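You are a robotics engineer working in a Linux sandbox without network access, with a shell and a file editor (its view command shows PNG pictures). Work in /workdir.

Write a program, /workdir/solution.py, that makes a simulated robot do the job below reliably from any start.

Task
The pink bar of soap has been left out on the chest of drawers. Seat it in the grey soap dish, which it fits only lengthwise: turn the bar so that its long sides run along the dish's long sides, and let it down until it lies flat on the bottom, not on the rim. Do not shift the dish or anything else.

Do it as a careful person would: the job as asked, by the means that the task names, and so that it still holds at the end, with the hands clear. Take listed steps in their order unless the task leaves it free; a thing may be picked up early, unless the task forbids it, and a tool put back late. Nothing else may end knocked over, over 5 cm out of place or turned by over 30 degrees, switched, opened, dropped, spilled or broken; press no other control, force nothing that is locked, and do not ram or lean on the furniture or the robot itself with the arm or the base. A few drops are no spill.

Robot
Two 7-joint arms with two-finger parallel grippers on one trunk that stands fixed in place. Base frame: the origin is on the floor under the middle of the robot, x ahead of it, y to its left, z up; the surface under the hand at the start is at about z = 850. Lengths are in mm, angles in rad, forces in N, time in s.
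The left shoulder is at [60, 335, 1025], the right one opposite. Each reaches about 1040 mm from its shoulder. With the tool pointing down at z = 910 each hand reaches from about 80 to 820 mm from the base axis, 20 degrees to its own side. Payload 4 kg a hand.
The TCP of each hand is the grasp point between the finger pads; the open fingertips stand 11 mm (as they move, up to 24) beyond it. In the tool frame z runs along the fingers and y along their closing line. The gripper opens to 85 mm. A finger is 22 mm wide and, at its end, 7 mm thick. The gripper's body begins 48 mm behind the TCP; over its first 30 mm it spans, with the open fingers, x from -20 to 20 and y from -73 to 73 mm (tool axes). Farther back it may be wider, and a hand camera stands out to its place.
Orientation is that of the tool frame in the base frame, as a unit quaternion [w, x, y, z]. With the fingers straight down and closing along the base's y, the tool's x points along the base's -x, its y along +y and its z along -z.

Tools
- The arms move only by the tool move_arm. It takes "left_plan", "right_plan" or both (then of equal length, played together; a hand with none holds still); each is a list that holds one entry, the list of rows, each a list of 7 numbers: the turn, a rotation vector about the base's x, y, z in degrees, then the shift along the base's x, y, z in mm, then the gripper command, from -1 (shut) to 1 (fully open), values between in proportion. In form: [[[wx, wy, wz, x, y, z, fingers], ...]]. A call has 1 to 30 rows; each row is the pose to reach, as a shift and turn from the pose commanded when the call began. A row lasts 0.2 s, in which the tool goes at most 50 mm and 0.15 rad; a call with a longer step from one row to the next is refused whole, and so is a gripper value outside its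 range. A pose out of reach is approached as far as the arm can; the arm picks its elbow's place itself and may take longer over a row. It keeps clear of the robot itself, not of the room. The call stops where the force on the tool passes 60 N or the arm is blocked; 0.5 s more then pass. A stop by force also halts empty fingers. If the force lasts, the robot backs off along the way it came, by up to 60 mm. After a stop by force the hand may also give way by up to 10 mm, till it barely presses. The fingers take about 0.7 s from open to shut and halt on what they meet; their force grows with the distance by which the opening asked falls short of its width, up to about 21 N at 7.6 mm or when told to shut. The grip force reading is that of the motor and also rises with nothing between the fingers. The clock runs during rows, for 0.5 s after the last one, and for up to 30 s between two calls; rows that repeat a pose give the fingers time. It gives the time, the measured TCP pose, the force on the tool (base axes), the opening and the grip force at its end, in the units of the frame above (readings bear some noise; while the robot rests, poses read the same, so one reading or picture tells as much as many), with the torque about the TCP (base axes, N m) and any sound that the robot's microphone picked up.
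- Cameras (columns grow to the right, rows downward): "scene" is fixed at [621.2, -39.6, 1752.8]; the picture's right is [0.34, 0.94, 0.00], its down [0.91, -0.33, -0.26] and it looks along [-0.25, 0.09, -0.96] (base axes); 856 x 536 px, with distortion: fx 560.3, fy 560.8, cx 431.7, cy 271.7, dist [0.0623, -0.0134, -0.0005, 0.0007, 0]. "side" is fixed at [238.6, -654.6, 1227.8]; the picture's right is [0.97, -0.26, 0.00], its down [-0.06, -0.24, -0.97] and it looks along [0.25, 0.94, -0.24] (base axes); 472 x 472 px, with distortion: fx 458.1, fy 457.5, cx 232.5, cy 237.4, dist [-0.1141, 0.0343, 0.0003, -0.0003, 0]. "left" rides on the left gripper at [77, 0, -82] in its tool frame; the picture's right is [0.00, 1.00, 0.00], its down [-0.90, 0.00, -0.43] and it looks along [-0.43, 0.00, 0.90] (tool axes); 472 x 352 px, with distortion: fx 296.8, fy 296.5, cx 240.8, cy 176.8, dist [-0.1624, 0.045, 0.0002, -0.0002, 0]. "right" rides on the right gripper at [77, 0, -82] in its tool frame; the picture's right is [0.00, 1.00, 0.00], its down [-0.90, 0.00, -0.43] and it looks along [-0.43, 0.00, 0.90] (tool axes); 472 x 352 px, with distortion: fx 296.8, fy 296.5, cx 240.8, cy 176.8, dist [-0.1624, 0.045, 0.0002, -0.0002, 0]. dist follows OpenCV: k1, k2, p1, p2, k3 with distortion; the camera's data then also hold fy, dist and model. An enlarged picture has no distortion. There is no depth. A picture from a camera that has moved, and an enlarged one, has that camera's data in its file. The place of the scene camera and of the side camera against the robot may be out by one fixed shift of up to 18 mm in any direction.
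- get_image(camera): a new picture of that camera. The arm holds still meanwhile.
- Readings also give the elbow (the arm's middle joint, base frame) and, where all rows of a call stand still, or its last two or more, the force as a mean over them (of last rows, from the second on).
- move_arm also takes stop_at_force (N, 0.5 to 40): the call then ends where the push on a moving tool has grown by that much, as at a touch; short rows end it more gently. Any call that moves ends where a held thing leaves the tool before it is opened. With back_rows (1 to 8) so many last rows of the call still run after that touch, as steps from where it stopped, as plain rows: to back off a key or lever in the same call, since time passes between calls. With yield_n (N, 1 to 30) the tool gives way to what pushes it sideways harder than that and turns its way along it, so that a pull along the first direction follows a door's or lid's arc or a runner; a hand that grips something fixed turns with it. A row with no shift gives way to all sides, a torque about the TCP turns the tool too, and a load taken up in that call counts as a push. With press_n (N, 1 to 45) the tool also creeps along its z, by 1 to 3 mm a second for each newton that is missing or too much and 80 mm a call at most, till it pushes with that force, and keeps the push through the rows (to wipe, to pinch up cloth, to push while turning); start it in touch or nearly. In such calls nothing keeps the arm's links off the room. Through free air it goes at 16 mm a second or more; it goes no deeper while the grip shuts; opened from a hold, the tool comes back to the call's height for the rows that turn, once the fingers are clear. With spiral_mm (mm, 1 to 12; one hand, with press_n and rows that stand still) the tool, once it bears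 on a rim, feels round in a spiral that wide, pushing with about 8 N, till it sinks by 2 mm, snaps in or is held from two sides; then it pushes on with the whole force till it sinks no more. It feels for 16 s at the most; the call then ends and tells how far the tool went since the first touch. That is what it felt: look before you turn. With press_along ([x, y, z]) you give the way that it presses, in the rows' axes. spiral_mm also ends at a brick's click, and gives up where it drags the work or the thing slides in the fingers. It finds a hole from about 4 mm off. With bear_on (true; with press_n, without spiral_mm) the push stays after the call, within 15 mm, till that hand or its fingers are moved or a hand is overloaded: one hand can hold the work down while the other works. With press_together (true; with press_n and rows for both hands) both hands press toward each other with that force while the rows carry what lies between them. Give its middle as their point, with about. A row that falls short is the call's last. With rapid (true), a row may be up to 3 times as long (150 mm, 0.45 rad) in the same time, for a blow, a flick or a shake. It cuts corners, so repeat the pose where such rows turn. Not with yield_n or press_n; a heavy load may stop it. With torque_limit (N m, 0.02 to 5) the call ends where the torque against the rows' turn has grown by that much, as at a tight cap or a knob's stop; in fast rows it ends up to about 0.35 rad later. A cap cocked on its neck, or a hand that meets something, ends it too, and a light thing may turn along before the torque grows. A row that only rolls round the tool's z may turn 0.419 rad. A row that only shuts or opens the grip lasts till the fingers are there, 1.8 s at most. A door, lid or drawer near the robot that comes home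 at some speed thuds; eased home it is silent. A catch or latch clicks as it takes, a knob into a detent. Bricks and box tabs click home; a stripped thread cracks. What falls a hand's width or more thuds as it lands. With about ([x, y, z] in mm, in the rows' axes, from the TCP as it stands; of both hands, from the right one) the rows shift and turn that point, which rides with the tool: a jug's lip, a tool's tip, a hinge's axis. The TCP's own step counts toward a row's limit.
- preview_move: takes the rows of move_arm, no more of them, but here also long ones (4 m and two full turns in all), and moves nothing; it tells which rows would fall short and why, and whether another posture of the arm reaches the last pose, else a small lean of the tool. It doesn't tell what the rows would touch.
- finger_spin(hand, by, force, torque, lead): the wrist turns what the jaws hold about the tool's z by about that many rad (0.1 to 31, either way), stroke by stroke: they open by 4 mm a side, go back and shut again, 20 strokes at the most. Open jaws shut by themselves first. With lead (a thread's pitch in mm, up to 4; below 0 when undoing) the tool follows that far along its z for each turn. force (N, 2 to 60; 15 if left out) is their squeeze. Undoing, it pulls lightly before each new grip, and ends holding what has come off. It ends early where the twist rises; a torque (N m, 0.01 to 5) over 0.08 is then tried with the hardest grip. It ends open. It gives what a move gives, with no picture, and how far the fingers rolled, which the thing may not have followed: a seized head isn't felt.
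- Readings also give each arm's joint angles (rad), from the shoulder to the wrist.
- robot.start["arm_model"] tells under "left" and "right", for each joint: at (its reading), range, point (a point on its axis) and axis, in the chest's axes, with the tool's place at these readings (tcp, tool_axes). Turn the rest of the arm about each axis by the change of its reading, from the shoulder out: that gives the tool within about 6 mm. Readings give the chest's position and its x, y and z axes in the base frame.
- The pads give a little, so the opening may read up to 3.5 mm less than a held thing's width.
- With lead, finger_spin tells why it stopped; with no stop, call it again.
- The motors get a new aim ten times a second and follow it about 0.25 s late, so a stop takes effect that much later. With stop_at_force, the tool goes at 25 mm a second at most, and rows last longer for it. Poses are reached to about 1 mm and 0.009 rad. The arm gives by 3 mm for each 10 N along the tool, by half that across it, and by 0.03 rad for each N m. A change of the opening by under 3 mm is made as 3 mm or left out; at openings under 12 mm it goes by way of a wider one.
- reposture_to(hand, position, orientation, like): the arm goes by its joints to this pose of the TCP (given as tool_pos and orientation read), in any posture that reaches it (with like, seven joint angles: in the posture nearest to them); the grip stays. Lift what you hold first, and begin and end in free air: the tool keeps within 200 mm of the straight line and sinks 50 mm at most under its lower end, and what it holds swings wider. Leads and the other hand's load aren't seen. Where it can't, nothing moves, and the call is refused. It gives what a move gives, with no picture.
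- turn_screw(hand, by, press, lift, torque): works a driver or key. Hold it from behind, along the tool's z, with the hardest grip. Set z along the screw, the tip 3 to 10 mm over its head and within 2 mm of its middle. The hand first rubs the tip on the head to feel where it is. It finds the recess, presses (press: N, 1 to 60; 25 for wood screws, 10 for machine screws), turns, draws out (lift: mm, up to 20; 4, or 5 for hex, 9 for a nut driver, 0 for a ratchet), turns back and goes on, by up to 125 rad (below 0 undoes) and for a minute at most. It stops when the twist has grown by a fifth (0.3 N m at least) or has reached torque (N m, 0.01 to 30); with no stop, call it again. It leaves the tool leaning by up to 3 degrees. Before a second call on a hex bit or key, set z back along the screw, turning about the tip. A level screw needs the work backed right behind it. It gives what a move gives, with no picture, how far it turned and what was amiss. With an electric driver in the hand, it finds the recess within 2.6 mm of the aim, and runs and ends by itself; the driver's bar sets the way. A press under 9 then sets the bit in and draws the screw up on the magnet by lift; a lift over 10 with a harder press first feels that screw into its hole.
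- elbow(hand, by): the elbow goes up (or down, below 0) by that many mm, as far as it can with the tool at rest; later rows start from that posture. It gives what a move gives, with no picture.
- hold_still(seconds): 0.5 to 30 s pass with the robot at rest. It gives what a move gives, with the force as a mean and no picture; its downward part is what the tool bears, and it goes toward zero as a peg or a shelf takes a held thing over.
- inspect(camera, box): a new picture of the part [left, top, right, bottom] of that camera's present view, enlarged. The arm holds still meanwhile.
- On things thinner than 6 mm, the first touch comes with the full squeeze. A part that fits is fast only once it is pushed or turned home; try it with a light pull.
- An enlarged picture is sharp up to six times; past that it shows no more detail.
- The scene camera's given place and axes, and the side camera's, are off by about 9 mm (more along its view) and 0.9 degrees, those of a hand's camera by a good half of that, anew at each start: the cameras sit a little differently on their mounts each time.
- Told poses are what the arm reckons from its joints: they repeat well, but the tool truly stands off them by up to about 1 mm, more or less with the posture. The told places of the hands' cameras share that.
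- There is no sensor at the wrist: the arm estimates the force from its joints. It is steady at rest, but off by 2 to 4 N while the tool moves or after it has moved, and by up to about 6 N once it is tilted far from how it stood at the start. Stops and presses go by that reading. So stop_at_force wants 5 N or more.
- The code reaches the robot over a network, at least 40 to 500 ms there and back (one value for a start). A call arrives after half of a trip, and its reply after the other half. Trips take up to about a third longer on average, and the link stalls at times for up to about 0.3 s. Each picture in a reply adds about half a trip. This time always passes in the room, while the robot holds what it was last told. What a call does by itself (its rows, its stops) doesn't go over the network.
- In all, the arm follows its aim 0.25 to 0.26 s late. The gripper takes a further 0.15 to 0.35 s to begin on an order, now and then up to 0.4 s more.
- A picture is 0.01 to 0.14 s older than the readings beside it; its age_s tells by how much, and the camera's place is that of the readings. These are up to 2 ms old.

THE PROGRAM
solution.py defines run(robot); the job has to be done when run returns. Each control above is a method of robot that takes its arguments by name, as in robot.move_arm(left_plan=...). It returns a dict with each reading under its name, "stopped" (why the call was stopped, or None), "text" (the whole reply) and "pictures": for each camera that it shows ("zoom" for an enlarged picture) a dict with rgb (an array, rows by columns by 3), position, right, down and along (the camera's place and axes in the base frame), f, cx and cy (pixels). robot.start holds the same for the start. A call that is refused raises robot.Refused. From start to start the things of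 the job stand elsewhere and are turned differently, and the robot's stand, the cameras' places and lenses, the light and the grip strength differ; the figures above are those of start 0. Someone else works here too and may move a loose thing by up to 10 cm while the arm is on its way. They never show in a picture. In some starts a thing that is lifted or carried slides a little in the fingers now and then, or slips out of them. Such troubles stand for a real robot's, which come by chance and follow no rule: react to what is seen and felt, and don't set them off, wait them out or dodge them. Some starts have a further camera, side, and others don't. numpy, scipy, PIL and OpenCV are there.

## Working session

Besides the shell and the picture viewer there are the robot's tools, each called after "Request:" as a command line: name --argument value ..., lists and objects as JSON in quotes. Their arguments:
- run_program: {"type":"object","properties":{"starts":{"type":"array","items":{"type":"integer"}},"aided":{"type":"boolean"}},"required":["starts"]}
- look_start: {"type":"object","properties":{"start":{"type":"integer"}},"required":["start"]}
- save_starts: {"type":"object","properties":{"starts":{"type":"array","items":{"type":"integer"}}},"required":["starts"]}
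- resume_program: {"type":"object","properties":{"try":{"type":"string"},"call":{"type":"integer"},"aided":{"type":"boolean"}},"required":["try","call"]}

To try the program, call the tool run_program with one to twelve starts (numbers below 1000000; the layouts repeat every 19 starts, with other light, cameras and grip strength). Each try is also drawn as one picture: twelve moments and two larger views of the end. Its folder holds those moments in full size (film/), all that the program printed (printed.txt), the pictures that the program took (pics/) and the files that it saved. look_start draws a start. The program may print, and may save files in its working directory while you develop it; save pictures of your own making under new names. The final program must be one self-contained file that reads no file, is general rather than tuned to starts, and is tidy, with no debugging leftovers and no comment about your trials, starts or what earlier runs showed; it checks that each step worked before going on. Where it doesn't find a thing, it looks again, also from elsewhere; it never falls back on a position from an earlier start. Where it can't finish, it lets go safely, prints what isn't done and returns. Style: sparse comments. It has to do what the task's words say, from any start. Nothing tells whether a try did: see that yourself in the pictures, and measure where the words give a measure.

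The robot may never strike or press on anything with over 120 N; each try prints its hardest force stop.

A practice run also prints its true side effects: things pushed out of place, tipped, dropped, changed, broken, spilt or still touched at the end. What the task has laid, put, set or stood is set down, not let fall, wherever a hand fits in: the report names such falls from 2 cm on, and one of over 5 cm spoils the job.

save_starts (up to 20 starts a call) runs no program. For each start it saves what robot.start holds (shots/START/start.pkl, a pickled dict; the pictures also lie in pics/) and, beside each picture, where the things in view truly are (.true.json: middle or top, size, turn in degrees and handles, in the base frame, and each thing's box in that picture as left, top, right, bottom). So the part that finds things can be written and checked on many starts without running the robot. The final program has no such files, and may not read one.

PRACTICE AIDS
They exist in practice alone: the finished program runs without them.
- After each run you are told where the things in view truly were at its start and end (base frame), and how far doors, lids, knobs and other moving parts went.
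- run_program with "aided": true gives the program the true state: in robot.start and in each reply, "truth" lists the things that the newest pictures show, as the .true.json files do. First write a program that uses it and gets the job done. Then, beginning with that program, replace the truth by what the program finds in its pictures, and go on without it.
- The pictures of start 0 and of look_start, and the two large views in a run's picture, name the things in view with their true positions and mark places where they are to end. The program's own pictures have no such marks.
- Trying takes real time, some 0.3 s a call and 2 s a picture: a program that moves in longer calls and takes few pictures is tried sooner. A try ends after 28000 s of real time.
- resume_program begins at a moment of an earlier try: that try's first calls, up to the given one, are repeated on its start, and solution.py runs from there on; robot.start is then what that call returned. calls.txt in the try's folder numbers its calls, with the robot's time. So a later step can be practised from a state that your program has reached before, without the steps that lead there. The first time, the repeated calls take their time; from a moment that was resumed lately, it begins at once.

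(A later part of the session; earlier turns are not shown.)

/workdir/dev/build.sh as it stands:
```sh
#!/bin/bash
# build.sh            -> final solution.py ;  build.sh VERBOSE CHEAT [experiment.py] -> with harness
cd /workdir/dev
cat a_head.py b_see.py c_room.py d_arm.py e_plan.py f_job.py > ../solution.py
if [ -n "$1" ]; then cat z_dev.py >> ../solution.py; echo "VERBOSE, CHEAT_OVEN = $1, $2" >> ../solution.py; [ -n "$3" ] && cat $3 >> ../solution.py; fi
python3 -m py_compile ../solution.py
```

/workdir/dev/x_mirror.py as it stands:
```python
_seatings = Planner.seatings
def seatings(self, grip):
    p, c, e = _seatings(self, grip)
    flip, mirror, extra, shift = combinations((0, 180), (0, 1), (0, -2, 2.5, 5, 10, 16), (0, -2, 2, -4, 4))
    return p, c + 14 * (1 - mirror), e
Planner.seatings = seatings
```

```bash
cd /workdir/dev; cat c_room.py d_arm.py
```

```text
# ---------------------------------------------------------------- the room

def oven_side(views, least):
    """The y of the oven's side wall; None if it doesn't stand out.

    The wall mirrors the wood, so its upper edge shows as a long, straight step to a brighter grey.
    """
    y, length = GRID[0, :, 1], 0
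    across = np.float32([[-0.5, -0.5, 0, 0.5, 0.5]])
    for view in views:
        image = np.dstack([view.tint @ DISH.contrast / 0.1, view.logs.mean(-1) / 0.15])
        image, seen = view.plan_view(image, OVEN_TOP - 5)
        step = np.clip(cv2.filter2D(image, -1, across).min(-1), 0, 1) ** 2
        length += CELL * (step * cv2.erode(seen.astype(np.uint8), np.ones(across.shape))).sum(0) * (y > least)
    near = abs(y - y[length.argmax()]) < 15
    if length.max() < max(130, 2 * length[~near].max()):
        return None
    return np.average(y, weights=near * np.maximum(length - length.max() / 2, 0))


def dish_gap(points, dish, hollow=True):
    """Least distance of a group of points from the dish. Its first point decides on which side of the wall it is."""
    z = points[..., 2]
    local = placed(points.reshape(-1, 3), inverse(dish)).reshape(points.shape)
    wall = box_distance(local[..., :2], DISH.half[:2], DISH.corner) + 0.42 * np.clip(RIM - z, 0, RIM - TOP)
    within = np.minimum(np.maximum(-wall - 2.4, z - RIM), z - RIBS)
    return np.where(hollow & (wall[..., :1] < 0), within, np.maximum(wall, z - RIM)).min(-1)


def finger_gap(pose, opening, dish):
    finger = finger_points(opening)
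    return np.minimum(*(dish_gap(placed(finger * [1, side, 1], pose), dish) for side in (-1, 1)))


class Room:
    """What the hand must keep clear of: the oven, the wall behind the chest and whatever isn't bare wood."""

    LOW, TALL = TOP + 15, TOP + 58
    RED = (0.92, 0.15)

    def __init__(self, views, side, dish):
        self.side = side
        wood = bar = red = np.zeros(GRID.shape[:2], bool)
        for view in views:
            wood, bar, red = (mask | self.covered(view, *kind) for mask, kind in (
                (wood, ((0, 0), 0.16, TOP + 8)), (bar, (SOAP.tint, 0.18, TOP + 8)), (red, (self.RED, 0.4, TOP + 50))))
        beside = GRID[..., 1] < side
        own = box_distance((GRID - dish[0][:2]) @ dish[1][:2, :2], DISH.half[:2], DISH.corner) < 8
        _, parts = cv2.connectedComponents((wood | bar | own).astype(np.uint8), connectivity=4)
        free = self.opened(parts == np.bincount(parts[parts > 0]).argmax(), True)
        strip = beside & (GRID[..., 1] > side - 250)
        ended = ((free & strip).sum(1) * CELL < 40) & (GRID[:, 0, 0] > dish[0][0])
        self.back = GRID[ended, 0, 0].min(initial=GRID[-1, 0, 0])
        self.low = distance_transform_edt(free | ~beside) * CELL
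        self.tall = distance_transform_edt(~self.opened(red & beside, False)) * CELL - 6

    @staticmethod
    def covered(view, tint, spread, z):
        like, seen = view.plan_view(view.likeness(tint, spread), z)
        return seen & (like > 0.5)

    @staticmethod
    def opened(mask, fill):
        kind = cv2.MORPH_CLOSE if fill else cv2.MORPH_OPEN
        return cv2.morphologyEx(mask.astype(np.uint8), kind, np.ones((3, 3), np.uint8)) > 0

    def gap(self, points):
        x, y, z = np.moveaxis(points, -1, 0)
        i, j = np.moveaxis(np.clip((points[..., :2] - CORNER) / CELL + 0.5, 0, np.array(self.low.shape) - 1), -1, 0)
        cell = i.astype(int), j.astype(int)
        oven = np.maximum(self.side - y, z - OVEN_TOP) - 3
        wall = self.back - x - 35 * (z > TOP + 150)
        clutter = np.minimum(np.maximum(self.low[cell], z - self.LOW), np.maximum(self.tall[cell], z - self.TALL)) - 1
        return np.minimum(np.minimum(oven, wall), clutter)

    def clearance(self, spheres, pose):
        return (self.gap(placed(spheres[:, :3], pose)) - spheres[:, 3]).min(-1)


def headroom(spheres, pose):
    return (placed(spheres[:, :3], pose)[..., 2] - spheres[:, 3]).min(-1) - TOP


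# ---------------------------------------------------------------- the arm

SHOULDER = np.array([60.0, -335.0, 1025.0])
UPPER_ARM, FOREARM, HAND = 420.8, 314.3, 309.5


def posture(pose):
    """With the right elbow up: the wrist's distance from the shoulder, its bend and its roll."""
    across, along = pose[1][..., 1], pose[1][..., 2]
    wrist = pose[0] - HAND * along - SHOULDER
    stretch = np.linalg.norm(wrist, axis=-1, keepdims=True)
    out = wrist / stretch
    foot = (stretch ** 2 + UPPER_ARM ** 2 - FOREARM ** 2) / (2 * stretch)
    elbow = out * foot + unit(UP - out * out[..., 2:]) * np.sqrt(np.maximum(UPPER_ARM ** 2 - foot ** 2, 0))
    forearm = unit(wrist - elbow)
    hinge = np.cross(along, forearm)
    roll = np.arctan2(-np.sum(np.cross(hinge, across) * along, -1), np.sum(hinge * across, -1))
    return stretch[..., 0], np.arccos(np.clip(np.sum(forearm * along, -1), -1, 1)), roll


def comfortable(pose, reach=728):
    stretch, bend, roll = posture(pose)
    return (stretch < reach) & (bend > 0.3) & (bend < 2.0) & (abs(roll) < 2.75)


def backed(pose, distance):
    return pose[0] - np.expand_dims(distance, -1) * pose[1][..., 2], pose[1]


def raised(pose, height):
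    return pose[0] + np.multiply.outer(height, UP), pose[1]


def chosen(poses, index):
    return poses[0][index], poses[1][index]


def single(pose):
    return pose[0][None], pose[1][None]


def joined(paths):
    return np.concatenate([path[0] for path in paths]), np.concatenate([path[1] for path in paths])


def turn_between(a, b):
    return np.linalg.norm(rotvec(a[1] @ np.swapaxes(b[1], -1, -2)), axis=-1)


def close(a, b, distance, degrees):
    return np.linalg.norm(a[0] - b[0]) < distance and turn_between(a, b) < degrees * DEG


def between(a, b, upright=DOWN, long_way=False):
    """Closely spaced poses from a to b. The lean and the yaw of R @ upright change evenly."""
    (lean_a, yaw_a), (lean_b, yaw_b) = lean_and_yaw(a[1] @ upright), lean_and_yaw(b[1] @ upright)
    turn = wrap(yaw_b - yaw_a)
    turn -= long_way * np.copysign(2 * np.pi, turn)
    count = 1 + int(max(np.linalg.norm(b[0] - a[0]) / 2, (abs(turn) + np.linalg.norm(lean_b - lean_a)) / 0.01))
    s = np.arange(1, count + 1)[:, None] / count
    turns = rot(lean_a + s * (lean_b - lean_a)) @ yawed(yaw_a + s[:, 0] * turn) @ upright.T
    return a[0] + s * (b[0] - a[0]), turns


class Arm:
    def __init__(self, robot, hand):
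        self.robot, self.hand, self.state, self.opening = robot, hand, robot.start, 85.0

    @property
    def pose(self):
        w, x, y, z = self.state[f'{self.hand}_orientation']
        return np.array(self.state[f'{self.hand}_tool_pos'], float), Rotation.from_quat([x, y, z, w]).as_matrix()

    @property
    def width(self):
        return self.state[f'{self.hand}_gripper_width']

    def plan(self, path):
        place, turn = self.pose
        turns = rotvec(path[1] @ turn.T)
        for i in range(1, len(turns)):
            if np.linalg.norm(turns[i] - turns[i - 1]) > np.pi:
                turns[i] -= 2 * np.pi * unit(turns[i])
        fingers = np.full(len(turns), self.opening / 42.5 - 1)
        return {f'{self.hand}_plan': [np.c_[turns / DEG, path[0] - place, fingers].tolist()]}

    def reaches(self, path):
        rows = np.unique(np.linspace(0, len(path[0]) - 1, 31)[1:].round().astype(int))
        return 'every row is in reach' in self.robot.preview_move(**self.plan(chosen(path, rows)))['text']

    def follow(self, path, pace, **options):
        """Run along the path at so many mm a row. Returns whether the call was stopped."""
        behind = joined([single(self.pose), chosen(path, slice(-1))])
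        steps = np.maximum(np.linalg.norm(path[0] - behind[0], axis=1), 260 * turn_between(path, behind))
        rows = np.flatnonzero(np.diff(np.r_[np.floor(np.cumsum(steps / pace)), -1]))
        for part in np.array_split(rows, 1 + (len(rows) - 1) // 30):
            self.state = self.robot.move_arm(**self.plan(chosen(path, part)), **options)
            if self.state['stopped']:
                return True
        return False

    def go(self, goal, pace, **options):
        return self.follow(between(self.pose, goal), pace, **options)

    def press(self, force):
        still = joined([single(self.pose)] * 5)
        self.state = self.robot.move_arm(**self.plan(still), press_n=force, press_along=[0, 0, -1])

    def grip(self, opening):
        self.opening = opening
        self.state = self.robot.move_arm(**self.plan(between(self.pose, self.pose)))
```

```bash
cd /workdir/dev; cat e_plan.py
```

```text
# ---------------------------------------------------------------- planning

APPROACH_OPENING, HOLD_WIDTH, RELEASE_OPENING, DRAG_OPENING = 70.0, 55.0, 59.0, 38.0
HOVER = 55.0
CARRY_Z = RIM + 29
BAR_SPHERES = np.pad(SOAP.points[::7], ((0, 0), (0, 1)))


def combinations(*ranges):
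    return np.array(list(itertools.product(*ranges)), float).T


def tightness(clearance):
    return np.where(clearance > 0, 0.025 * np.maximum(14 - clearance, 0) ** 2, np.inf)


def side_grips():
    """Poses of the tool in the bar's frame, with both pads past its widest, and how awkward each is."""
    flip, pitch, roll, bite = combinations((0, 180), range(-40, 25, 8), range(-16, 17, 4), (3.5, 7))
    turn = about(0, roll) @ about(2, flip) @ DOWN @ about(1, -pitch)
    depth = np.maximum(4.5, bite + SOAP.half[1] * np.sin(abs(roll) * DEG))
    place = (depth - fingertip(HOLD_WIDTH))[:, None] * turn[:, :, 2]
    return (place, turn), 0.001 * pitch ** 2 + 0.1 * np.maximum(pitch, 0) + 0.012 * roll ** 2 + 0.9 * (7 - bite)


class Planner:
    """Its options are (cost, tool pose, what follows). A detour is what it costs to set the bar down on the way."""

    def __init__(self, room, dish, detour=12):
        self.room, self.dish, self.detour = room, dish, detour

    def approach_cost(self, pose, opening):
        """What it costs to come in along the tool's axis to these poses; infinite where the hand doesn't fit."""
        spheres = hand_spheres(opening)
        stages = [backed(pose, distance) for distance in (0, 15, HOVER)]
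        clearance = np.min([self.room.clearance(spheres, stage) for stage in stages], 0)
        fits = (headroom(spheres, pose) > 2) & comfortable(stages[0]) & comfortable(stages[-1])
        return np.where(fits, tightness(clearance) + tightness(4 * finger_gap(pose, opening, self.dish) + 4), np.inf)

    def seatings(self, grip):
        """For grips (the tool in the bar's frame): tool poses that seat the bar, their costs, and how early to let go.

        A leaning hand keeps its lower finger off the rim by a slight roll or shift of the bar, or by stopping short.
        """
        flip, mirror, extra, shift = combinations((0, 180), (0, 1), (0, -2, 2.5, 5, 10, 16), (0, -2, 2, -4, 4))
        flat = level(self.dish[1]) @ about(2, flip)
        turn = flat @ about(0, (REST_ROLL - extra) * (1 - 2 * mirror))
        middle = np.c_[np.tile(self.dish[0][:2], (len(turn), 1)), RIBS - (turn[:, 2] @ SOAP.points.T).min(1)]
        pose = compose((middle + shift[:, None] * flat[:, :, 1], turn), (grip[0][..., None, :], grip[1][..., None, :, :]))
        early = np.full(pose[0].shape[:-1], 99.0)
        for height in (13, 10, 7, 5, 3, 1.5, 0):
            early[finger_gap(raised(pose, height), RELEASE_OPENING, self.dish) > 0.5] = height
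        pose = raised(pose, early)
        cost = tightness(self.room.clearance(hand_spheres(RELEASE_OPENING), pose))
        cost += 7 * mirror + 0.5 * abs(extra) + 6 * (extra > 5) + 0.3 * abs(shift) + 0.5 * early
        fits = (early < 99) & comfortable(pose) & comfortable(backed(pose, 36 - early), 732)
        return pose, np.where(fits, cost, np.inf), early

    def grips(self):
        grips, awkward = side_grips()
        seats, costs, _ = self.seatings(grips)
        return grips, awkward, seats, costs, posture(seats)[2]

    def grasps(self, bar):
        """Ways to grip the bar, each followed by the pose that seats it, or by None if it has to be gripped anew."""
        grips, awkward, seats, seat_cost, seat_roll = self.grips
        poses = compose(bar, grips)
        cost = self.approach_cost(poses, APPROACH_OPENING) + awkward
        after = seat_cost + 0.3 * abs(posture(poses)[2][:, None] - seat_roll)
        detour = after.min() + self.detour
        return [(cost[i] + min(after[i, k], detour), chosen(poses, i), chosen(seats, (i, k)) if after[i, k] < detour else None)
                for i, k in enumerate(after.argmin(1)) if np.isfinite(cost[i] + detour)]

    def ease(self, bar):
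        return min([cost for cost, _, _ in self.grasps(bar)], default=np.inf)

    def room_for(self, bars):
        points = placed(BAR_SPHERES[:, :3], bars) * [1, 1, 0] + TOP * UP
        outside = box_distance(placed(points, inverse(self.dish))[..., :2], DISH.half[:2], DISH.corner)
        return np.minimum(self.room.gap(points), outside).min(-1)

    def spots(self, bar, reach, turns):
        """Free poses near the bar's, well inside the chest's edges and off the cord at its back, with their costs."""
        x, y, turn = combinations(*[np.linspace(-reach, reach, 19)] * 2, turns)
        shift = np.c_[x, y, 0 * x] @ level(bar[1]).T
        poses = (np.r_[bar[0][:2], TOP + SOAP.half[2]] + shift,
                 level(bar[1]) @ about(2, turn) @ about(0, np.copysign(REST_ROLL, roll_of(bar[1]))))
        least = np.min([bar[0][:2], self.dish[0][:2], (self.room.back - 250, self.room.side - 200)], 0)
        cost = tightness((self.room_for(poses) - 4) / 1.5) + 0.2 * np.maximum(poses[0][:, 0] - self.room.back + 150, 0)
        cost += 0.02 * np.hypot(x, y) + 0.01 * abs(turn)
        fine = np.flatnonzero(np.isfinite(cost) & (poses[0][:, :2] > least - 1).all(1))
        return chosen(poses, fine), cost[fine]

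    def rests(self, tool, held):
        """Tool poses that set the held bar down where it can be gripped well, the best first."""
        spots, cost = self.spots(compose(tool, held), 225, range(-180, 180, 30))
        poses = compose(spots, inverse(held))
        cost += self.approach_cost(poses, APPROACH_OPENING) + 0.3 * abs(posture(poses)[2] - posture(tool)[2])
        cost += 0.03 * np.maximum(200 - np.linalg.norm(spots[0] - self.dish[0], axis=1), 0)
        best = [i for i in cost.argsort()[:250] if np.isfinite(cost[i])]
        return [chosen(poses, i) for i in sorted(best, key=lambda i: cost[i] + min(self.ease(chosen(spots, i)), 99))]

    def slides(self, bar, goal, aside):
        """Ways to press on the bar's top with two fingertips, each followed by the pose that takes it to the goal."""
        flip, lean = combinations((90, 270), range(-36, 37, 6))
        turn = about(2, flip) @ DOWN @ about(1, -lean)
        heel = np.c_[8 * np.sign(lean), 0 * lean, 0 * lean + fingertip(DRAG_OPENING)]
        press = np.array([0, aside, SOAP.half[2]]) - (turn @ heel[..., None])[..., 0], turn
        first, last = (compose((pose[0], level(pose[1])), press) for pose in (bar, goal))
        cost = self.approach_cost(first, DRAG_OPENING) + self.approach_cost(last, DRAG_OPENING)
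        cost += 0.02 * abs(lean) + 0.05 * np.maximum(lean, 0)
        fine = np.isfinite(cost) & (abs(posture(first)[2] - posture(last)[2]) < 2)
        return [(cost[i], chosen(first, i), chosen(last, i)) for i in np.flatnonzero(fine)]

    def drags(self, bar):
        """Ways to slide the bar to where it can be gripped."""
        options = []
        goals, cost = self.spots(bar, 90, range(-60, 61, 15))
        cost += 0.02 * turn_between(goals, bar) / DEG
        for i in cost.argsort():
            goal = chosen(goals, i)
            if len(options) < 400 and self.room_for(between(bar, goal, np.eye(3))).min() > min(self.room_for(single(bar))[0], 3) - 2:
                ways = self.slides(bar, goal, -8 * unit((goal[0] - bar[0]) @ bar[1])[1])
                after = self.ease(goal) if ways else np.inf
                options += [(way + cost[i] + after, *poses) for way, *poses in ways if np.isfinite(after)]
        return options

    def rolls(self, bar):
        """Ways to roll the bar back onto the flat that it lay on."""
        return self.slides(bar, (bar[0] + 6 * level(bar[1])[:, 1], bar[1]), 6)
```

```bash
cd /workdir/dev; cat f_job.py z_dev.py
```

```text
# ---------------------------------------------------------------- the job

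SURVEY_Z = TOP + 425
SEARCH_SPOTS = [(470, 50), (640, 50), (520, 230), (470, -150), (680, -150), (650, 230)]


def viewpoint(eye, target, yaw):
    """The tool pose that aims the hand camera at the target from the eye, or from as near to it as the arm gets."""
    eye, level = np.r_[eye, SURVEY_Z], yawed(yaw * DEG) @ DOWN
    while True:
        turn = rot(swing(level @ CAMERA_AXIS, np.r_[target, TOP] - eye)) @ level
        pose = eye - turn @ CAMERA_PLACE, turn
        if posture(pose)[0] < 700:
            return pose
        eye[:2] += 10 * unit(SHOULDER[:2] - eye[:2])


class Job:
    def __init__(self, robot):
        self.robot = robot
        self.arm = Arm(robot, 'right')
        self.belief = Belief()
        self.room = self.side = None
        self.held = None
        self.handled = False
        self.detours = self.nudges = 0

    @property
    def bar(self):
        """The bar's pose. Lying about level, it lies on one of its two flats."""
        place, turn = self.belief.poses[SOAP]
        if self.held is None and abs(roll_of(turn)) < 10 and abs(turn[2, 0]) < np.sin(2.5 * DEG):
            turn = level(turn) @ about(0, np.copysign(REST_ROLL, roll_of(turn)))
        return place, turn

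    @property
    def dish(self):
        return self.belief.poses[DISH]

    # -------- looking

    def picture(self, box=None):
        finger = finger_points(self.arm.width)
        hidden = [placed(finger * [1, side, 1], self.arm.pose) for side in (-1, 1)]
        if box is None:
            return View(self.robot.get_image(camera='right')['pictures']['right'], self.belief.mount, hidden)
        return View(self.robot.inspect(camera='right', box=box)['pictures']['zoom'], self.belief.mount, hidden)

    def observe(self, view, thing, guess, least=0.55):
        """Fit a thing that lies free. The bar's frame is kept so that its first rest has the roll REST_ROLL."""
        if thing is DISH:
            return self.belief.observe(view, DISH, guess, Belief.FLAT, least)
        before = self.belief.poses.get(SOAP)
        if not self.belief.observe(view, SOAP, guess, Belief.ANYHOW if self.handled else Belief.RESTING, least):
            return False
        place, turn = self.belief.poses[SOAP]
        by_roll = before is None or (abs(roll_of(turn)) > 1.5 and not self.handled)
        if roll_of(turn) > 0 if by_roll else turn[:, 0] @ before[1][:, 0] < 0:
            self.belief.poses[SOAP] = place, turn @ about(2, 180)
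        return True

    def sight(self, view, thing, near=None):
        """Find the thing in this picture and fit it in an enlarged one."""
        for guess, score in candidates(view, thing, near):
            uv = view.project(placed(thing.points, guess))
            margin = 24 * view.scale(guess[0])
            box = np.r_[np.maximum(uv.min(0) - margin, 0), np.minimum(uv.max(0) + margin, view.size)]
            if score > 0.9 and self.observe(self.picture(box.astype(int).tolist()), thing, guess):
                return True
        return False

    def rough_places(self):
        """Where to look: where the things were last seen, or else where the scene camera shows them."""
        scene = View(self.robot.get_image(camera='scene')['pictures']['scene'], np.zeros(6))
        places = {thing: pose[0][:2] for thing, pose in self.belief.poses.items()}
        for thing in (SOAP, DISH):
            found = candidates(scene, thing)
            if found and found[0][1] > 1.45:
                places[thing] = found[0][0][0][:2]
        return places

    def survey(self):
        """Look from above, from two sides at least, till the bar, the dish and the oven are found."""
        self.rise()
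        places, views, seen = self.rough_places(), [], set()

        def look(eye, target, yaw):
            self.move(viewpoint(eye, target, yaw))
            if self.arm.opening < 85:
                self.arm.grip(85)
            views.append(self.picture())
            for thing in (SOAP, DISH):
                if self.sight(views[-1], thing):
                    seen.add(thing)
                    places[thing] = self.belief.poses[thing][0][:2]

        for spot in np.array(SEARCH_SPOTS, float):
            if len(places) < 2:
                look(spot - [120, 40], spot, -30)
        if len(places) == 2:
            look(places[SOAP] - [140, 70], places[SOAP] + [50, 0], -20)
            middle = np.array([(places[SOAP][0] + places[DISH][0]) / 2, max(places[SOAP][1], places[DISH][1])])
            look(middle - [0, 30], middle + [0, 15], -95)
        for thing in (SOAP, DISH):
            for spot in np.array([places[thing]] * (thing in places) + SEARCH_SPOTS, float):
                if thing not in seen:
                    look(spot - [70, 70], spot, -50)
            if thing not in seen:
                raise Setback(f'the {thing.name} is nowhere to be seen')
        least = max(places[SOAP][1] + 20, places[DISH][1] + 35)
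        for x, y in (None, None), (550, least), (650, least + 100), (500, least + 180):
            if self.side is None:
                if x:
                    look((x, y - 30), (x, y + 20), -90)
                self.side = oven_side(views, least)
        if self.side is None:
            raise Setback('the side of the oven could not be made out')
        self.room = Room(views, self.side, self.dish)

    def look_at_load(self):
        """See that the bar sits in the fingers as it did, or measure it anew; then measure the dish under it."""
        view, expected = self.picture(), compose(self.arm.pose, self.held)
        self.belief.assume(SOAP, expected, Belief.GRIPPED)
        if not self.belief.observe(view, SOAP, expected, Belief.SLIPPED, 0.4):
            raise Setback('the bar is not seen between the fingers')
        if not close(self.bar, expected, 1.5, 4):
            self.held = compose(inverse(self.arm.pose), self.bar)
        view.hidden.append(placed(SOAP.points, self.bar))
        guesses = [self.dish] + [guess for guess, _ in candidates(view, DISH, self.dish[0])]
        if not any(self.observe(view, DISH, guess, 0.25) for guess in guesses):
            raise Setback('the dish is no longer where it was')

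    # -------- moving

    def gaps(self, path):
        spheres = hand_spheres(self.arm.width)
        if self.room is None:
            return headroom(spheres, path) + TOP - OVEN_TOP
        gap = np.minimum(self.room.clearance(spheres, path), headroom(spheres, path) - 20)
        if self.held is not None:
            bar = compose(path, self.held)
            gap = np.minimum(gap, np.minimum(self.room.clearance(BAR_SPHERES, bar), headroom(BAR_SPHERES, bar)))
            gap = np.minimum(gap, dish_gap(placed(SOAP.points, bar), self.dish, hollow=False))
        return gap

    def move(self, goal):
        """Go through free air, the slower the closer to things, by the first route that keeps clear."""
        start = self.arm.pose
        loaded = self.held is not None
        wanted = min(25, self.gaps(joined([single(start), single(goal)])).min()) - 1
        routes = []
        for lift, shift, upright in itertools.product((0, 10, 45) if loaded else (0, 50, 110), (0, 25, 60, 110, 170),
                                                      (self.held[1], DOWN) if loaded else (DOWN,)):
            first, last = ((pose[0] + [0, -shift, lift], pose[1]) for pose in (start, goal))
            for long_way in (False, True):
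                path = joined([between(start, first), between(first, last, upright, long_way), between(last, goal)])
                stretch, _, roll = posture(path)
                if stretch.max() < max(734, stretch[0] + 1) and abs(np.diff(roll)).max() < 1:
                    gap = self.gaps(path)
                    cost = max(wanted - gap.min(), 0) + shift / 100 + lift / (5 if loaded else 100)
                    if gap.min() > min(wanted, 0):
                        routes.append((cost, path, gap))
                    break
        for _, path, gap in sorted(routes, key=lambda route: route[0])[:6]:
            if self.arm.reaches(path):
                near = np.array([gap[max(i - 10, 0):i + 20].min() for i in range(len(gap))])
                stopped = self.arm.follow(path, np.clip(4 + 0.7 * near, 4, 16 if loaded else 30))
                if stopped or not close(self.arm.pose, goal, 6, 3):
                    raise Setback('the arm stopped on its way')
                return
        raise Setback('there is no clear route')

    def feel(self, goal, force=6):
        """Go slowly and stop at a touch. Returns by how much the tool is short of the goal."""
        self.arm.go(goal, 5, stop_at_force=force)
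        return np.linalg.norm(self.arm.pose[0] - goal[0])

    def rise(self):
        place, turn = self.arm.pose
        if place[2] < TOP + 76:
            self.arm.go(backed((place, turn), (place[2] - TOP - 78) / min(turn[2, 2], -0.7)), 8)
        if self.room is None and place[2] < OVEN_TOP + 60:
            self.arm.go((np.r_[place[:2], OVEN_TOP + 60], turn), 30)

    def park_left(self):
        left = Arm(self.robot, 'left')
        place, turn = left.pose
        height = max(place[2], OVEN_TOP + 100)
        left.go((np.r_[place[:2], height], turn), 30)
        left.go((np.array([230, 400, height + 20]), turn), 30)

    def close_in(self, options, opening):
        """Hover behind the best of the options, look at the bar and choose again, till the choice stands."""
        pose = None
        for _ in range(5):
            found = options(self.bar)
            if not found:
                raise Setback('the hand does not fit at the bar')
            _, pose, sequel = min(found, key=lambda way: way[0] + (4 * turn_between(way[1], pose) if pose else 0))
            if close(self.arm.pose, backed(pose, HOVER), 12, 9) and self.arm.opening == opening:
                self.arm.go(backed(pose, 35), 8)
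                return pose, sequel
            self.move(backed(pose, HOVER))
            self.arm.grip(opening)
            if not self.sight(self.picture(), SOAP, self.bar[0]):
                raise Setback('the bar is no longer where it was')
        raise Setback('the hand could not be lined up with the bar')

    def arrive(self, pose):
        """Go the last of the way to the bar and see that it still lies as it did."""
        before = self.bar
        if self.feel(pose, 8) > 3:
            self.handled = True
            raise Setback('the fingers met something on their way to the bar')
        if not self.observe(self.picture(), SOAP, before, 0.3) or np.linalg.norm(self.bar[0] - before[0]) > 4:
            raise Setback('the bar was moved')
        self.handled = True

    # -------- handling

    def slide(self, options):
        first, last = self.close_in(options, DRAG_OPENING)
        self.arrive(raised(first, 9))
        self.feel(raised(first, -6), 5)
        self.arm.press(11)
        self.arm.go((self.arm.pose[0] + last[0] - first[0], last[1]), 4, press_n=11, press_along=[0, 0, -1])
        self.belief.assume(SOAP, compose(last, compose(inverse(first), self.bar)), Belief.ANYHOW)
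        self.arm.go(raised(self.arm.pose, 12), 2)

    def check_grip(self):
        if not 50 < self.arm.width < 59:
            raise Setback('the bar is not in the fingers')

    def pick(self, planner):
        grasp, seat = self.close_in(planner.grasps, APPROACH_OPENING)
        self.arrive(grasp)
        self.arm.grip(0)
        self.check_grip()
        place, turn = compose(inverse(self.arm.pose), self.bar)
        self.held = place * [1, 0, 1], rot(swing(turn[:, 0], turn[:, 0] * [1, 0, 1])) @ turn
        self.arm.go(raised(self.arm.pose, max(CARRY_Z - self.bar[0][2], 15)), 8)
        self.check_grip()
        return seat

    def seat(self, goal):
        """Carry the bar over the dish, line the two up by sight and let it down."""
        def above():
            return raised(goal, CARRY_Z - compose(goal, self.held)[0][2])

        for _ in range(6):
            self.move(above())
            self.check_grip()
            self.look_at_load()
            poses, costs, early = Planner(self.room, self.dish).seatings(inverse(self.held))
            best = np.argmin(costs + 3 * turn_between(poses, goal))
            if not np.isfinite(costs[best]):
                raise Setback('the bar cannot be seated with this grip')
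            goal = chosen(poses, best)
            if close(self.arm.pose, above(), 7, 5):
                break
        else:
            raise Setback('the bar could not be lined up with the dish')
        self.arm.go(raised(goal, 22), 4)
        self.feel(raised(goal, 0 if early[best] else -2), 5)
        self.check_grip()
        if self.arm.pose[0][2] > goal[0][2] + 6:
            self.arm.go(raised(self.arm.pose, 25), 5)
            raise Setback('the bar caught on the dish')
        self.release()

    def release(self):
        self.belief.assume(SOAP, compose(self.arm.pose, self.held), Belief.ANYHOW)
        self.held = None
        self.arm.grip(RELEASE_OPENING)
        self.arm.go(backed(self.arm.pose, 15), 3)
        self.rise()

    def set_down(self):
        """Put the held bar on a free spot of the chest."""
        for pose in Planner(self.room, self.dish).rests(self.arm.pose, self.held)[:8]:
            with contextlib.suppress(Setback):
                self.move(raised(pose, CARRY_Z - TOP - SOAP.half[2]))
                break
        if self.arm.width > 45:
            self.feel(raised(self.arm.pose, TOP + 12 - compose(self.arm.pose, self.held)[0][2]), 5)
        self.release()

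    def let_go(self):
        """After a setback: set down what is held, and draw back."""
        if self.held is not None and self.arm.width > 45:
            self.set_down()
        elif self.held is not None:
            self.release()
        elif self.arm.opening == 0:
            self.arm.grip(APPROACH_OPENING)
        self.rise()

    def seated(self):
        place, turn = compose(inverse(self.dish), self.bar)
        low = self.bar[0][2] < RIBS + SOAP.half[2] + 4.5 and abs(turn[2, 0]) < np.sin(5 * DEG)
        lengthwise = abs(place[0]) < 12 and abs(place[1]) < 10 and abs(turn[1, 0]) < np.sin(12 * DEG)
        return low and lengthwise and abs(roll_of(self.bar[1])) < 11

    def step(self):
        """Look, and do what is next. Returns whether the job is done."""
        self.survey()
        planner = Planner(self.room, self.dish, 14 + 25 * self.detours)
        if self.seated():
            if roll_of(self.bar[1]) < 0 or self.nudges == 2 or not planner.rolls(self.bar):
                return True
            self.nudges += 1
            self.slide(planner.rolls)
        elif planner.grasps(self.bar):
            goal = self.pick(planner)
            if goal:
                self.seat(goal)
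            else:
                self.detours += 1
                self.set_down()
        else:
            self.slide(planner.drags)
        self.rise()
        self.sight(self.picture(), SOAP, self.bar[0])
        return False


def run(robot):
    job = Job(robot)
    job.park_left()
    for _ in range(12):
        try:
            if job.step():
                print('The bar of soap lies flat in the dish.')
                return
        except (Setback, robot.Refused) as why:
            print(f'Setback: {why}.')
            with contextlib.suppress(robot.Refused):
                job.let_go()
    print('Not done: the bar of soap was not seen lying flat in the dish.')



# ================================================================ development harness
import pickle, time, traceback
np.set_printoptions(precision=1, suppress=True, linewidth=200)
LOG = []; TRUTH = {}; JOB = []


class Spy:
    def __init__(s, r):
        s.r = r; s.start = r.start; s.Refused = r.Refused; s.last = r.start; s.note(r.start); s.n = 0
    def note(s, reply):
        for t in reply.get('truth') or []: TRUTH[t['name']] = t
    def __getattr__(s, name):
        def call(**kw):
            out = getattr(s.r, name)(**kw); s.note(out); s.n += 1
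            if name == 'move_arm':
                s.last = out
                if VERBOSE > 1 and JOB and JOB[0].held is not None and 'bar of soap' in TRUTH:
                    P = Arm.pose.fget(type('A', (), dict(state=out, hand='right'))); t = TRUTH['bar of soap']
                    print('    # held true', (np.array(t['centre']) - P[0]) @ P[1], 'est', JOB[0].held[0], brief(t), 'dish', brief(TRUTH['soap dish']))
                if VERBOSE > 1: print('      mv', s.n, out['time'], out['right_tool_pos'], out['right_ft_force'], out['right_gripper_width'], (out['stopped'] or '')[:30], 'q7 %.2f/%.2f' % (out['right_joint angles'][6], posture(Arm.pose.fget(type('A', (), dict(state=out, hand='right'))))[2]))
            if name in ('get_image', 'inspect'):
                LOG.append(dict(tag=kw['camera'] + ('z' if name == 'inspect' else '') + str(s.n), pic=list(out['pictures'].values())[0], last={k: v for k, v in s.last.items() if k != 'pictures'}, truth=out.get('truth'), held=JOB[0].held if JOB else None, mount=JOB[0].belief.mount.copy() if JOB else None))
            return out
        return call


def brief(t): return f"{np.array(t['centre']).astype(int)} y{t['yaw']:.0f} t{t['tilt']}"
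_observe = Belief.observe
def observe(self, view, thing, guess, *a, **k):
    ok = _observe(self, view, thing, guess, *a, **k)
    LOG[-1].setdefault('fits', []).append((thing.name, ok, self.poses[thing] if ok else guess, self.mount.copy()))
    t = TRUTH.get(thing.name)
    if ok and t and VERBOSE:
        p = self.poses[thing]
        print('   ', LOG[-1]['tag'], thing.name[-4:], 'err', p[0] - t['centre'], '%.1f' % (wrap(lean_and_yaw(p[1])[1] - t['yaw'] * DEG, np.pi) / DEG), 'roll %.1f pitch %.1f /%d' % (roll_of(p[1]) * np.sign(p[1][:, 0] @ yawed(t['yaw'] * DEG)[:, 0]), np.arcsin(p[1][2, 0]) / DEG, t['tilt']), 'z %d' % t['centre'][2])
    elif VERBOSE and not ok: print('   ', LOG[-1]['tag'], thing.name[-4:], 'no fit')
    return ok
Belief.observe = observe
_side = oven_side
def oven_side(views, least):
    y = _side(views, least); t = TRUTH.get('mini oven temperature dial')
    pickle.dump((views, least, t and t['centre'][1] - 33), open('oven.pkl', 'wb')) if False else None
    LOG[-1]['oven'] = (least, y, t and t['centre'][1] - 33, JOB[0].belief.mount.copy())
    if VERBOSE: print('  oven', y and round(y, 1), t and t['centre'][1] - 33)
    return t['centre'][1] - 33 if CHEAT_OVEN else y
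def wrap_method(name):
    f = getattr(Job, name)
    def g(self, *a, **k):
        try: return f(self, *a, **k)
        finally:
            if VERBOSE: print(' ', name, 't%.0f' % self.arm.state['time'], 'w', self.arm.width, *[brief(TRUTH[n]) for n in ('bar of soap', 'soap dish') if n in TRUTH])
    setattr(Job, name, g)
for _n in ('slide', 'pick', 'seat', 'set_down', 'let_go'): wrap_method(_n)
_init = Job.__init__
def init(self, robot): _init(self, robot); JOB[:] = [self]
Job.__init__ = init
_run = run
def run(robot):
    import sys, io
    t0 = time.process_time(); real = sys.stdout; sys.stdout = buf = io.StringIO()
    try: (EXPERIMENT or _run)(Spy(robot))
    except Exception: traceback.print_exc(limit=-4, file=__import__('sys').stdout)
    print('cpu %.0f' % (time.process_time() - t0))
    pickle.dump(LOG, open('log.pkl', 'wb')); sys.stdout = real; open('full.txt', 'w').write(buf.getvalue())
    print('\n'.join(l for l in buf.getvalue().splitlines() if not l.startswith(('    right', '      mv', '    oven', '    #'))))
EXPERIMENT = None
```

```bash
cd /workdir; dev/build.sh 2 0 x_mirror.py; python3 dev/t_plan.py runs/015_start29 | tail -5
```

```text
runs/015_start29 back 778.0 grasps 52 direct 52 ease 3.3 seat min 0.0 1.5s best direct True rests 152 [423.1 155.9 865. ] 130 ease 2.2 0.8s
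```

Request:
run_program --starts '[40,42,47]' --aided true

```text
start 40: the program ran to its end; ended at 75 s after 51 calls; force stops 0; side effects: none; picture: runs/016_start40/film.png
truly, at the start (base frame, mm): bar of soap middle [477.0, 73.0, 865.0], turned -100.0 degrees; soap dish middle [641.0, -68.0, 862.0], turned 154.0 degrees; mini oven temperature dial middle [383.0, 159.0, 1042.0], turned to -0.0 degrees (shut 0.0, open 270.0); mini oven timer dial middle [383.0, 159.0, 944.0], turned to 0.0 degrees (shut 0.0, open 270.0); mini oven door middle [397.0, 379.0, 993.0], turned to -0.0 degrees (shut 0.0, open 88.0); polymer clay bear middle [483.0, -135.0, 857.0], turned -100.0 degrees; small baking tin middle [482.0, -100.0, 857.0], turned 90.0 degrees; polymer clay heart middle [481.0, -65.0, 857.0], turned -100.0 degrees; dial middle [682.0, -230.0, 898.0], turned to 0.0 degrees (shut 0.0, open 355.0); kitchen timer middle [682.0, -230.0, 867.0], turned -90.0 degrees; mini oven plug middle [838.0, -50.0, 1050.0], turned -90.0 degrees; top chest drawer middle [510.0, 150.0, 721.0], slid to 0.0 (shut 0.0, open 393.0)
truly, at the end (base frame, mm): bar of soap middle [639.0, -69.0, 874.0], turned 154.0 degrees; soap dish middle [641.0, -68.0, 862.0], turned 154.0 degrees; mini oven plug middle [838.0, -50.0, 1050.0], turned -90.0 degrees; mini oven door middle [397.0, 379.0, 993.0], turned to -0.0 degrees (shut 0.0, open 88.0); dial middle [682.0, -230.0, 898.0], turned to 0.0 degrees (shut 0.0, open 355.0); kitchen timer middle [682.0, -230.0, 867.0], turned -90.0 degrees; mini oven temperature dial middle [383.0, 159.0, 1042.0], turned to -0.0 degrees (shut 0.0, open 270.0); polymer clay bear middle [483.0, -135.0, 857.0],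 turned -100.0 degrees; polymer clay heart middle [481.0, -65.0, 857.0], turned -100.0 degrees; small baking tin middle [482.0, -100.0, 857.0], turned 90.0 degrees; mini oven cord middle [793.0, 23.0, 890.0]; mini oven timer dial middle [383.0, 159.0, 944.0], turned to 0.0 degrees (shut 0.0, open 270.0)
truly, parts that move: mini oven temperature dial turns from 0 (shut) to 270 (open) degrees: -0 at the start, -0 to -0 on the way, -0 at the end; mini oven timer dial turns from 0 (shut) to 270 (open) degrees: 0 at the start, 0 to 0 on the way, 0 at the end; mini oven door turns from 0 (shut) to 88 (open) degrees: -0 at the start, -0 to -0 on the way, -0 at the end; dial turns from 0 (shut) to 355 (open) degrees: 0 at the start, 0 to 0 on the way, 0 at the end; top chest drawer slides from 0 (shut) to 393 (open) mm: 0 at the start, 0 to 0 on the way, 0 at the end; second chest drawer slides from 0 (shut) to 393 (open) mm: 0 at the start, 0 to 0 on the way, 0 at the end
  oven 123.6 126.0
  pick t32 w 53.1 [477  73 902] y-100 t0 [641 -68 862] y154 t0
  seat t55 w 59.7 [639 -69 874] y154 t0 [641 -68 862] y154 t0
The bar of soap lies flat in the dish.
cpu 8

start 42: the program ran to its end; ended at 92 s after 75 calls; force stops 0; side effects: none; picture: runs/016_start42/film.png
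truly, at the start (base frame, mm): bar of soap middle [449.0, 93.0, 865.0], turned -20.0 degrees; soap dish middle [586.0, -57.0, 862.0], turned -31.0 degrees; mini oven temperature dial middle [383.0, 208.0, 1042.0], turned to -0.0 degrees (shut 0.0, open 270.0); mini oven timer dial middle [383.0, 208.0, 944.0], turned to 0.0 degrees (shut 0.0, open 270.0); mini oven door middle [397.0, 429.0, 993.0], turned to -0.0 degrees (shut 0.0, open 88.0); polymer clay bear middle [392.0, -85.0, 857.0], turned -100.0 degrees; small baking tin middle [391.0, -50.0, 857.0], turned 90.0 degrees; polymer clay heart middle [390.0, -15.0, 857.0], turned -100.0 degrees; dial middle [591.0, -180.0, 898.0], turned to 0.0 degrees (shut 0.0, open 355.0); kitchen timer middle [591.0, -180.0, 867.0], turned -90.0 degrees; top chest drawer middle [510.0, 200.0, 721.0], slid to 0.0 (shut 0.0, open 393.0)
truly, at the end (base frame, mm): bar of soap middle [587.0, -52.0, 874.0], turned -31.0 degrees; soap dish middle [586.0, -57.0, 862.0], turned -31.0 degrees; dial middle [591.0, -180.0, 898.0], turned to 0.0 degrees (shut 0.0, open 355.0); mini oven door middle [397.0, 429.0, 993.0], turned to -0.0 degrees (shut 0.0, open 88.0); mini oven plug middle [838.0, 0.0, 1050.0], turned -90.0 degrees; mini oven temperature dial middle [383.0, 208.0, 1042.0], turned to -0.0 degrees (shut 0.0, open 270.0); kitchen timer middle [591.0, -180.0, 867.0], turned -90.0 degrees; polymer clay bear middle [392.0, -85.0, 857.0], turned -100.0 degrees; small baking tin middle [391.0, -50.0, 857.0], turned 90.0 degrees; polymer clay heart middle [390.0, -15.0, 857.0], turned -100.0 degrees; mini oven timer dial middle [383.0, 208.0, 944.0], turned to 0.0 degrees (shut 0.0, open 270.0); mini oven cord middle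 [793.0, 72.0, 890.0]
truly, parts that move: mini oven temperature dial turns from 0 (shut) to 270 (open) degrees: -0 at the start, -0 to -0 on the way, -0 at the end; mini oven timer dial turns from 0 (shut) to 270 (open) degrees: 0 at the start, 0 to 0 on the way, 0 at the end; mini oven door turns from 0 (shut) to 88 (open) degrees: -0 at the start, -0 to -0 on the way, -0 at the end; dial turns from 0 (shut) to 355 (open) degrees: 0 at the start, 0 to 0 on the way, 0 at the end; top chest drawer slides from 0 (shut) to 393 (open) mm: 0 at the start, 0 to 0 on the way, 0 at the end; second chest drawer slides from 0 (shut) to 393 (open) mm: 0 at the start, 0 to 0 on the way, 0 at the end
  oven 174.3 175.0
  pick t29 w 53.6 [450  93 902] y-20 t0 [586 -57 862] y-31 t0
  seat t42 w 58.7 [586 -54 874] y-31 t11 [586 -57 862] y-31 t0
  slide t72 w 38.0 [587 -52 874] y-31 t0 [586 -57 862] y-31 t0
The bar of soap lies flat in the dish.
cpu 10

start 47: the program ran to its end; ended at 96 s after 74 calls; force stops 0; side effects: none; picture: runs/016_start47/film.png
truly, at the start (base frame, mm): bar of soap middle [667.0, 71.0, 865.0], turned -17.0 degrees; soap dish middle [652.0, -50.0, 862.0], turned 90.0 degrees; mini oven temperature dial middle [383.0, 209.0, 1042.0], turned to -0.0 degrees (shut 0.0, open 270.0); mini oven timer dial middle [383.0, 209.0, 944.0], turned to 0.0 degrees (shut 0.0, open 270.0); mini oven door middle [397.0, 429.0, 993.0], turned to -0.0 degrees (shut 0.0, open 88.0); polymer clay bear middle [523.0, -85.0, 857.0], turned -100.0 degrees; small baking tin middle [522.0, -50.0, 857.0], turned 90.0 degrees; polymer clay heart middle [521.0, -15.0, 857.0], turned -100.0 degrees; dial middle [722.0, -180.0, 898.0], turned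 to 0.0 degrees (shut 0.0, open 355.0); kitchen timer middle [722.0, -180.0, 867.0], turned -90.0 degrees; top chest drawer middle [510.0, 200.0, 721.0], slid to 0.0 (shut 0.0, open 393.0); mini oven plug middle [838.0, 0.0, 1050.0], turned -90.0 degrees
truly, at the end (base frame, mm): bar of soap middle [660.0, -50.0, 874.0], turned -91.0 degrees; soap dish middle [652.0, -50.0, 862.0], turned 90.0 degrees; mini oven plug middle [838.0, 0.0, 1050.0], turned -90.0 degrees; mini oven door middle [397.0, 429.0, 993.0], turned to -0.0 degrees (shut 0.0, open 88.0); dial middle [722.0, -180.0, 898.0], turned to 0.0 degrees (shut 0.0, open 355.0); mini oven temperature dial middle [383.0, 209.0, 1042.0], turned to -0.0 degrees (shut 0.0, open 270.0); kitchen timer middle [722.0, -180.0, 867.0], turned -90.0 degrees; polymer clay bear middle [523.0, -85.0, 857.0], turned -100.0 degrees; small baking tin middle [522.0, -50.0, 857.0], turned 90.0 degrees; polymer clay heart middle [521.0, -15.0, 857.0], turned -100.0 degrees; mini oven cord middle [793.0, 73.0, 890.0]; mini oven timer dial middle [383.0, 209.0, 944.0], turned to 0.0 degrees (shut 0.0, open 270.0)
truly, parts that move: mini oven temperature dial turns from 0 (shut) to 270 (open) degrees: -0 at the start, -0 to -0 on the way, -0 at the end; mini oven timer dial turns from 0 (shut) to 270 (open) degrees: 0 at the start, 0 to 0 on the way, 0 at the end; mini oven door turns from 0 (shut) to 88 (open) degrees: -0 at the start, -0 to -0 on the way, -0 at the end; dial turns from 0 (shut) to 355 (open) degrees: 0 at the start, 0 to 0 on the way, 0 at the end; top chest drawer slides from 0 (shut) to 393 (open) mm: 0 at the start, 0 to 0 on the way, 0 at the end; second chest drawer slides from 0 (shut) to 393 (open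) mm: 0 at the start, 0 to 0 on the way, 0 at the end
  oven 177.5 176.0
  pick t31 w 55.1 [667  71 902] y-18 t0 [652 -50 862] y90 t0
  seat t46 w 59.0 [657 -50 874] y-90 t11 [652 -50 862] y90 t0
  slide t83 w 38.2 [660 -50 874] y-91 t0 [652 -50 862] y90 t0
The bar of soap lies flat in the dish.
cpu 10
```

```bash
cd /workdir; dev/build.sh; awk 'length>120 {print FILENAME": "FNR": "length}' dev/[a-f]_*.py; python3 -m pyflakes solution.py 2>&1 | head
```

```text
dev/e_plan.py: 49: 122
dev/e_plan.py: 72: 127
dev/e_plan.py: 123: 133
python3.13: No module named pyflakes
```

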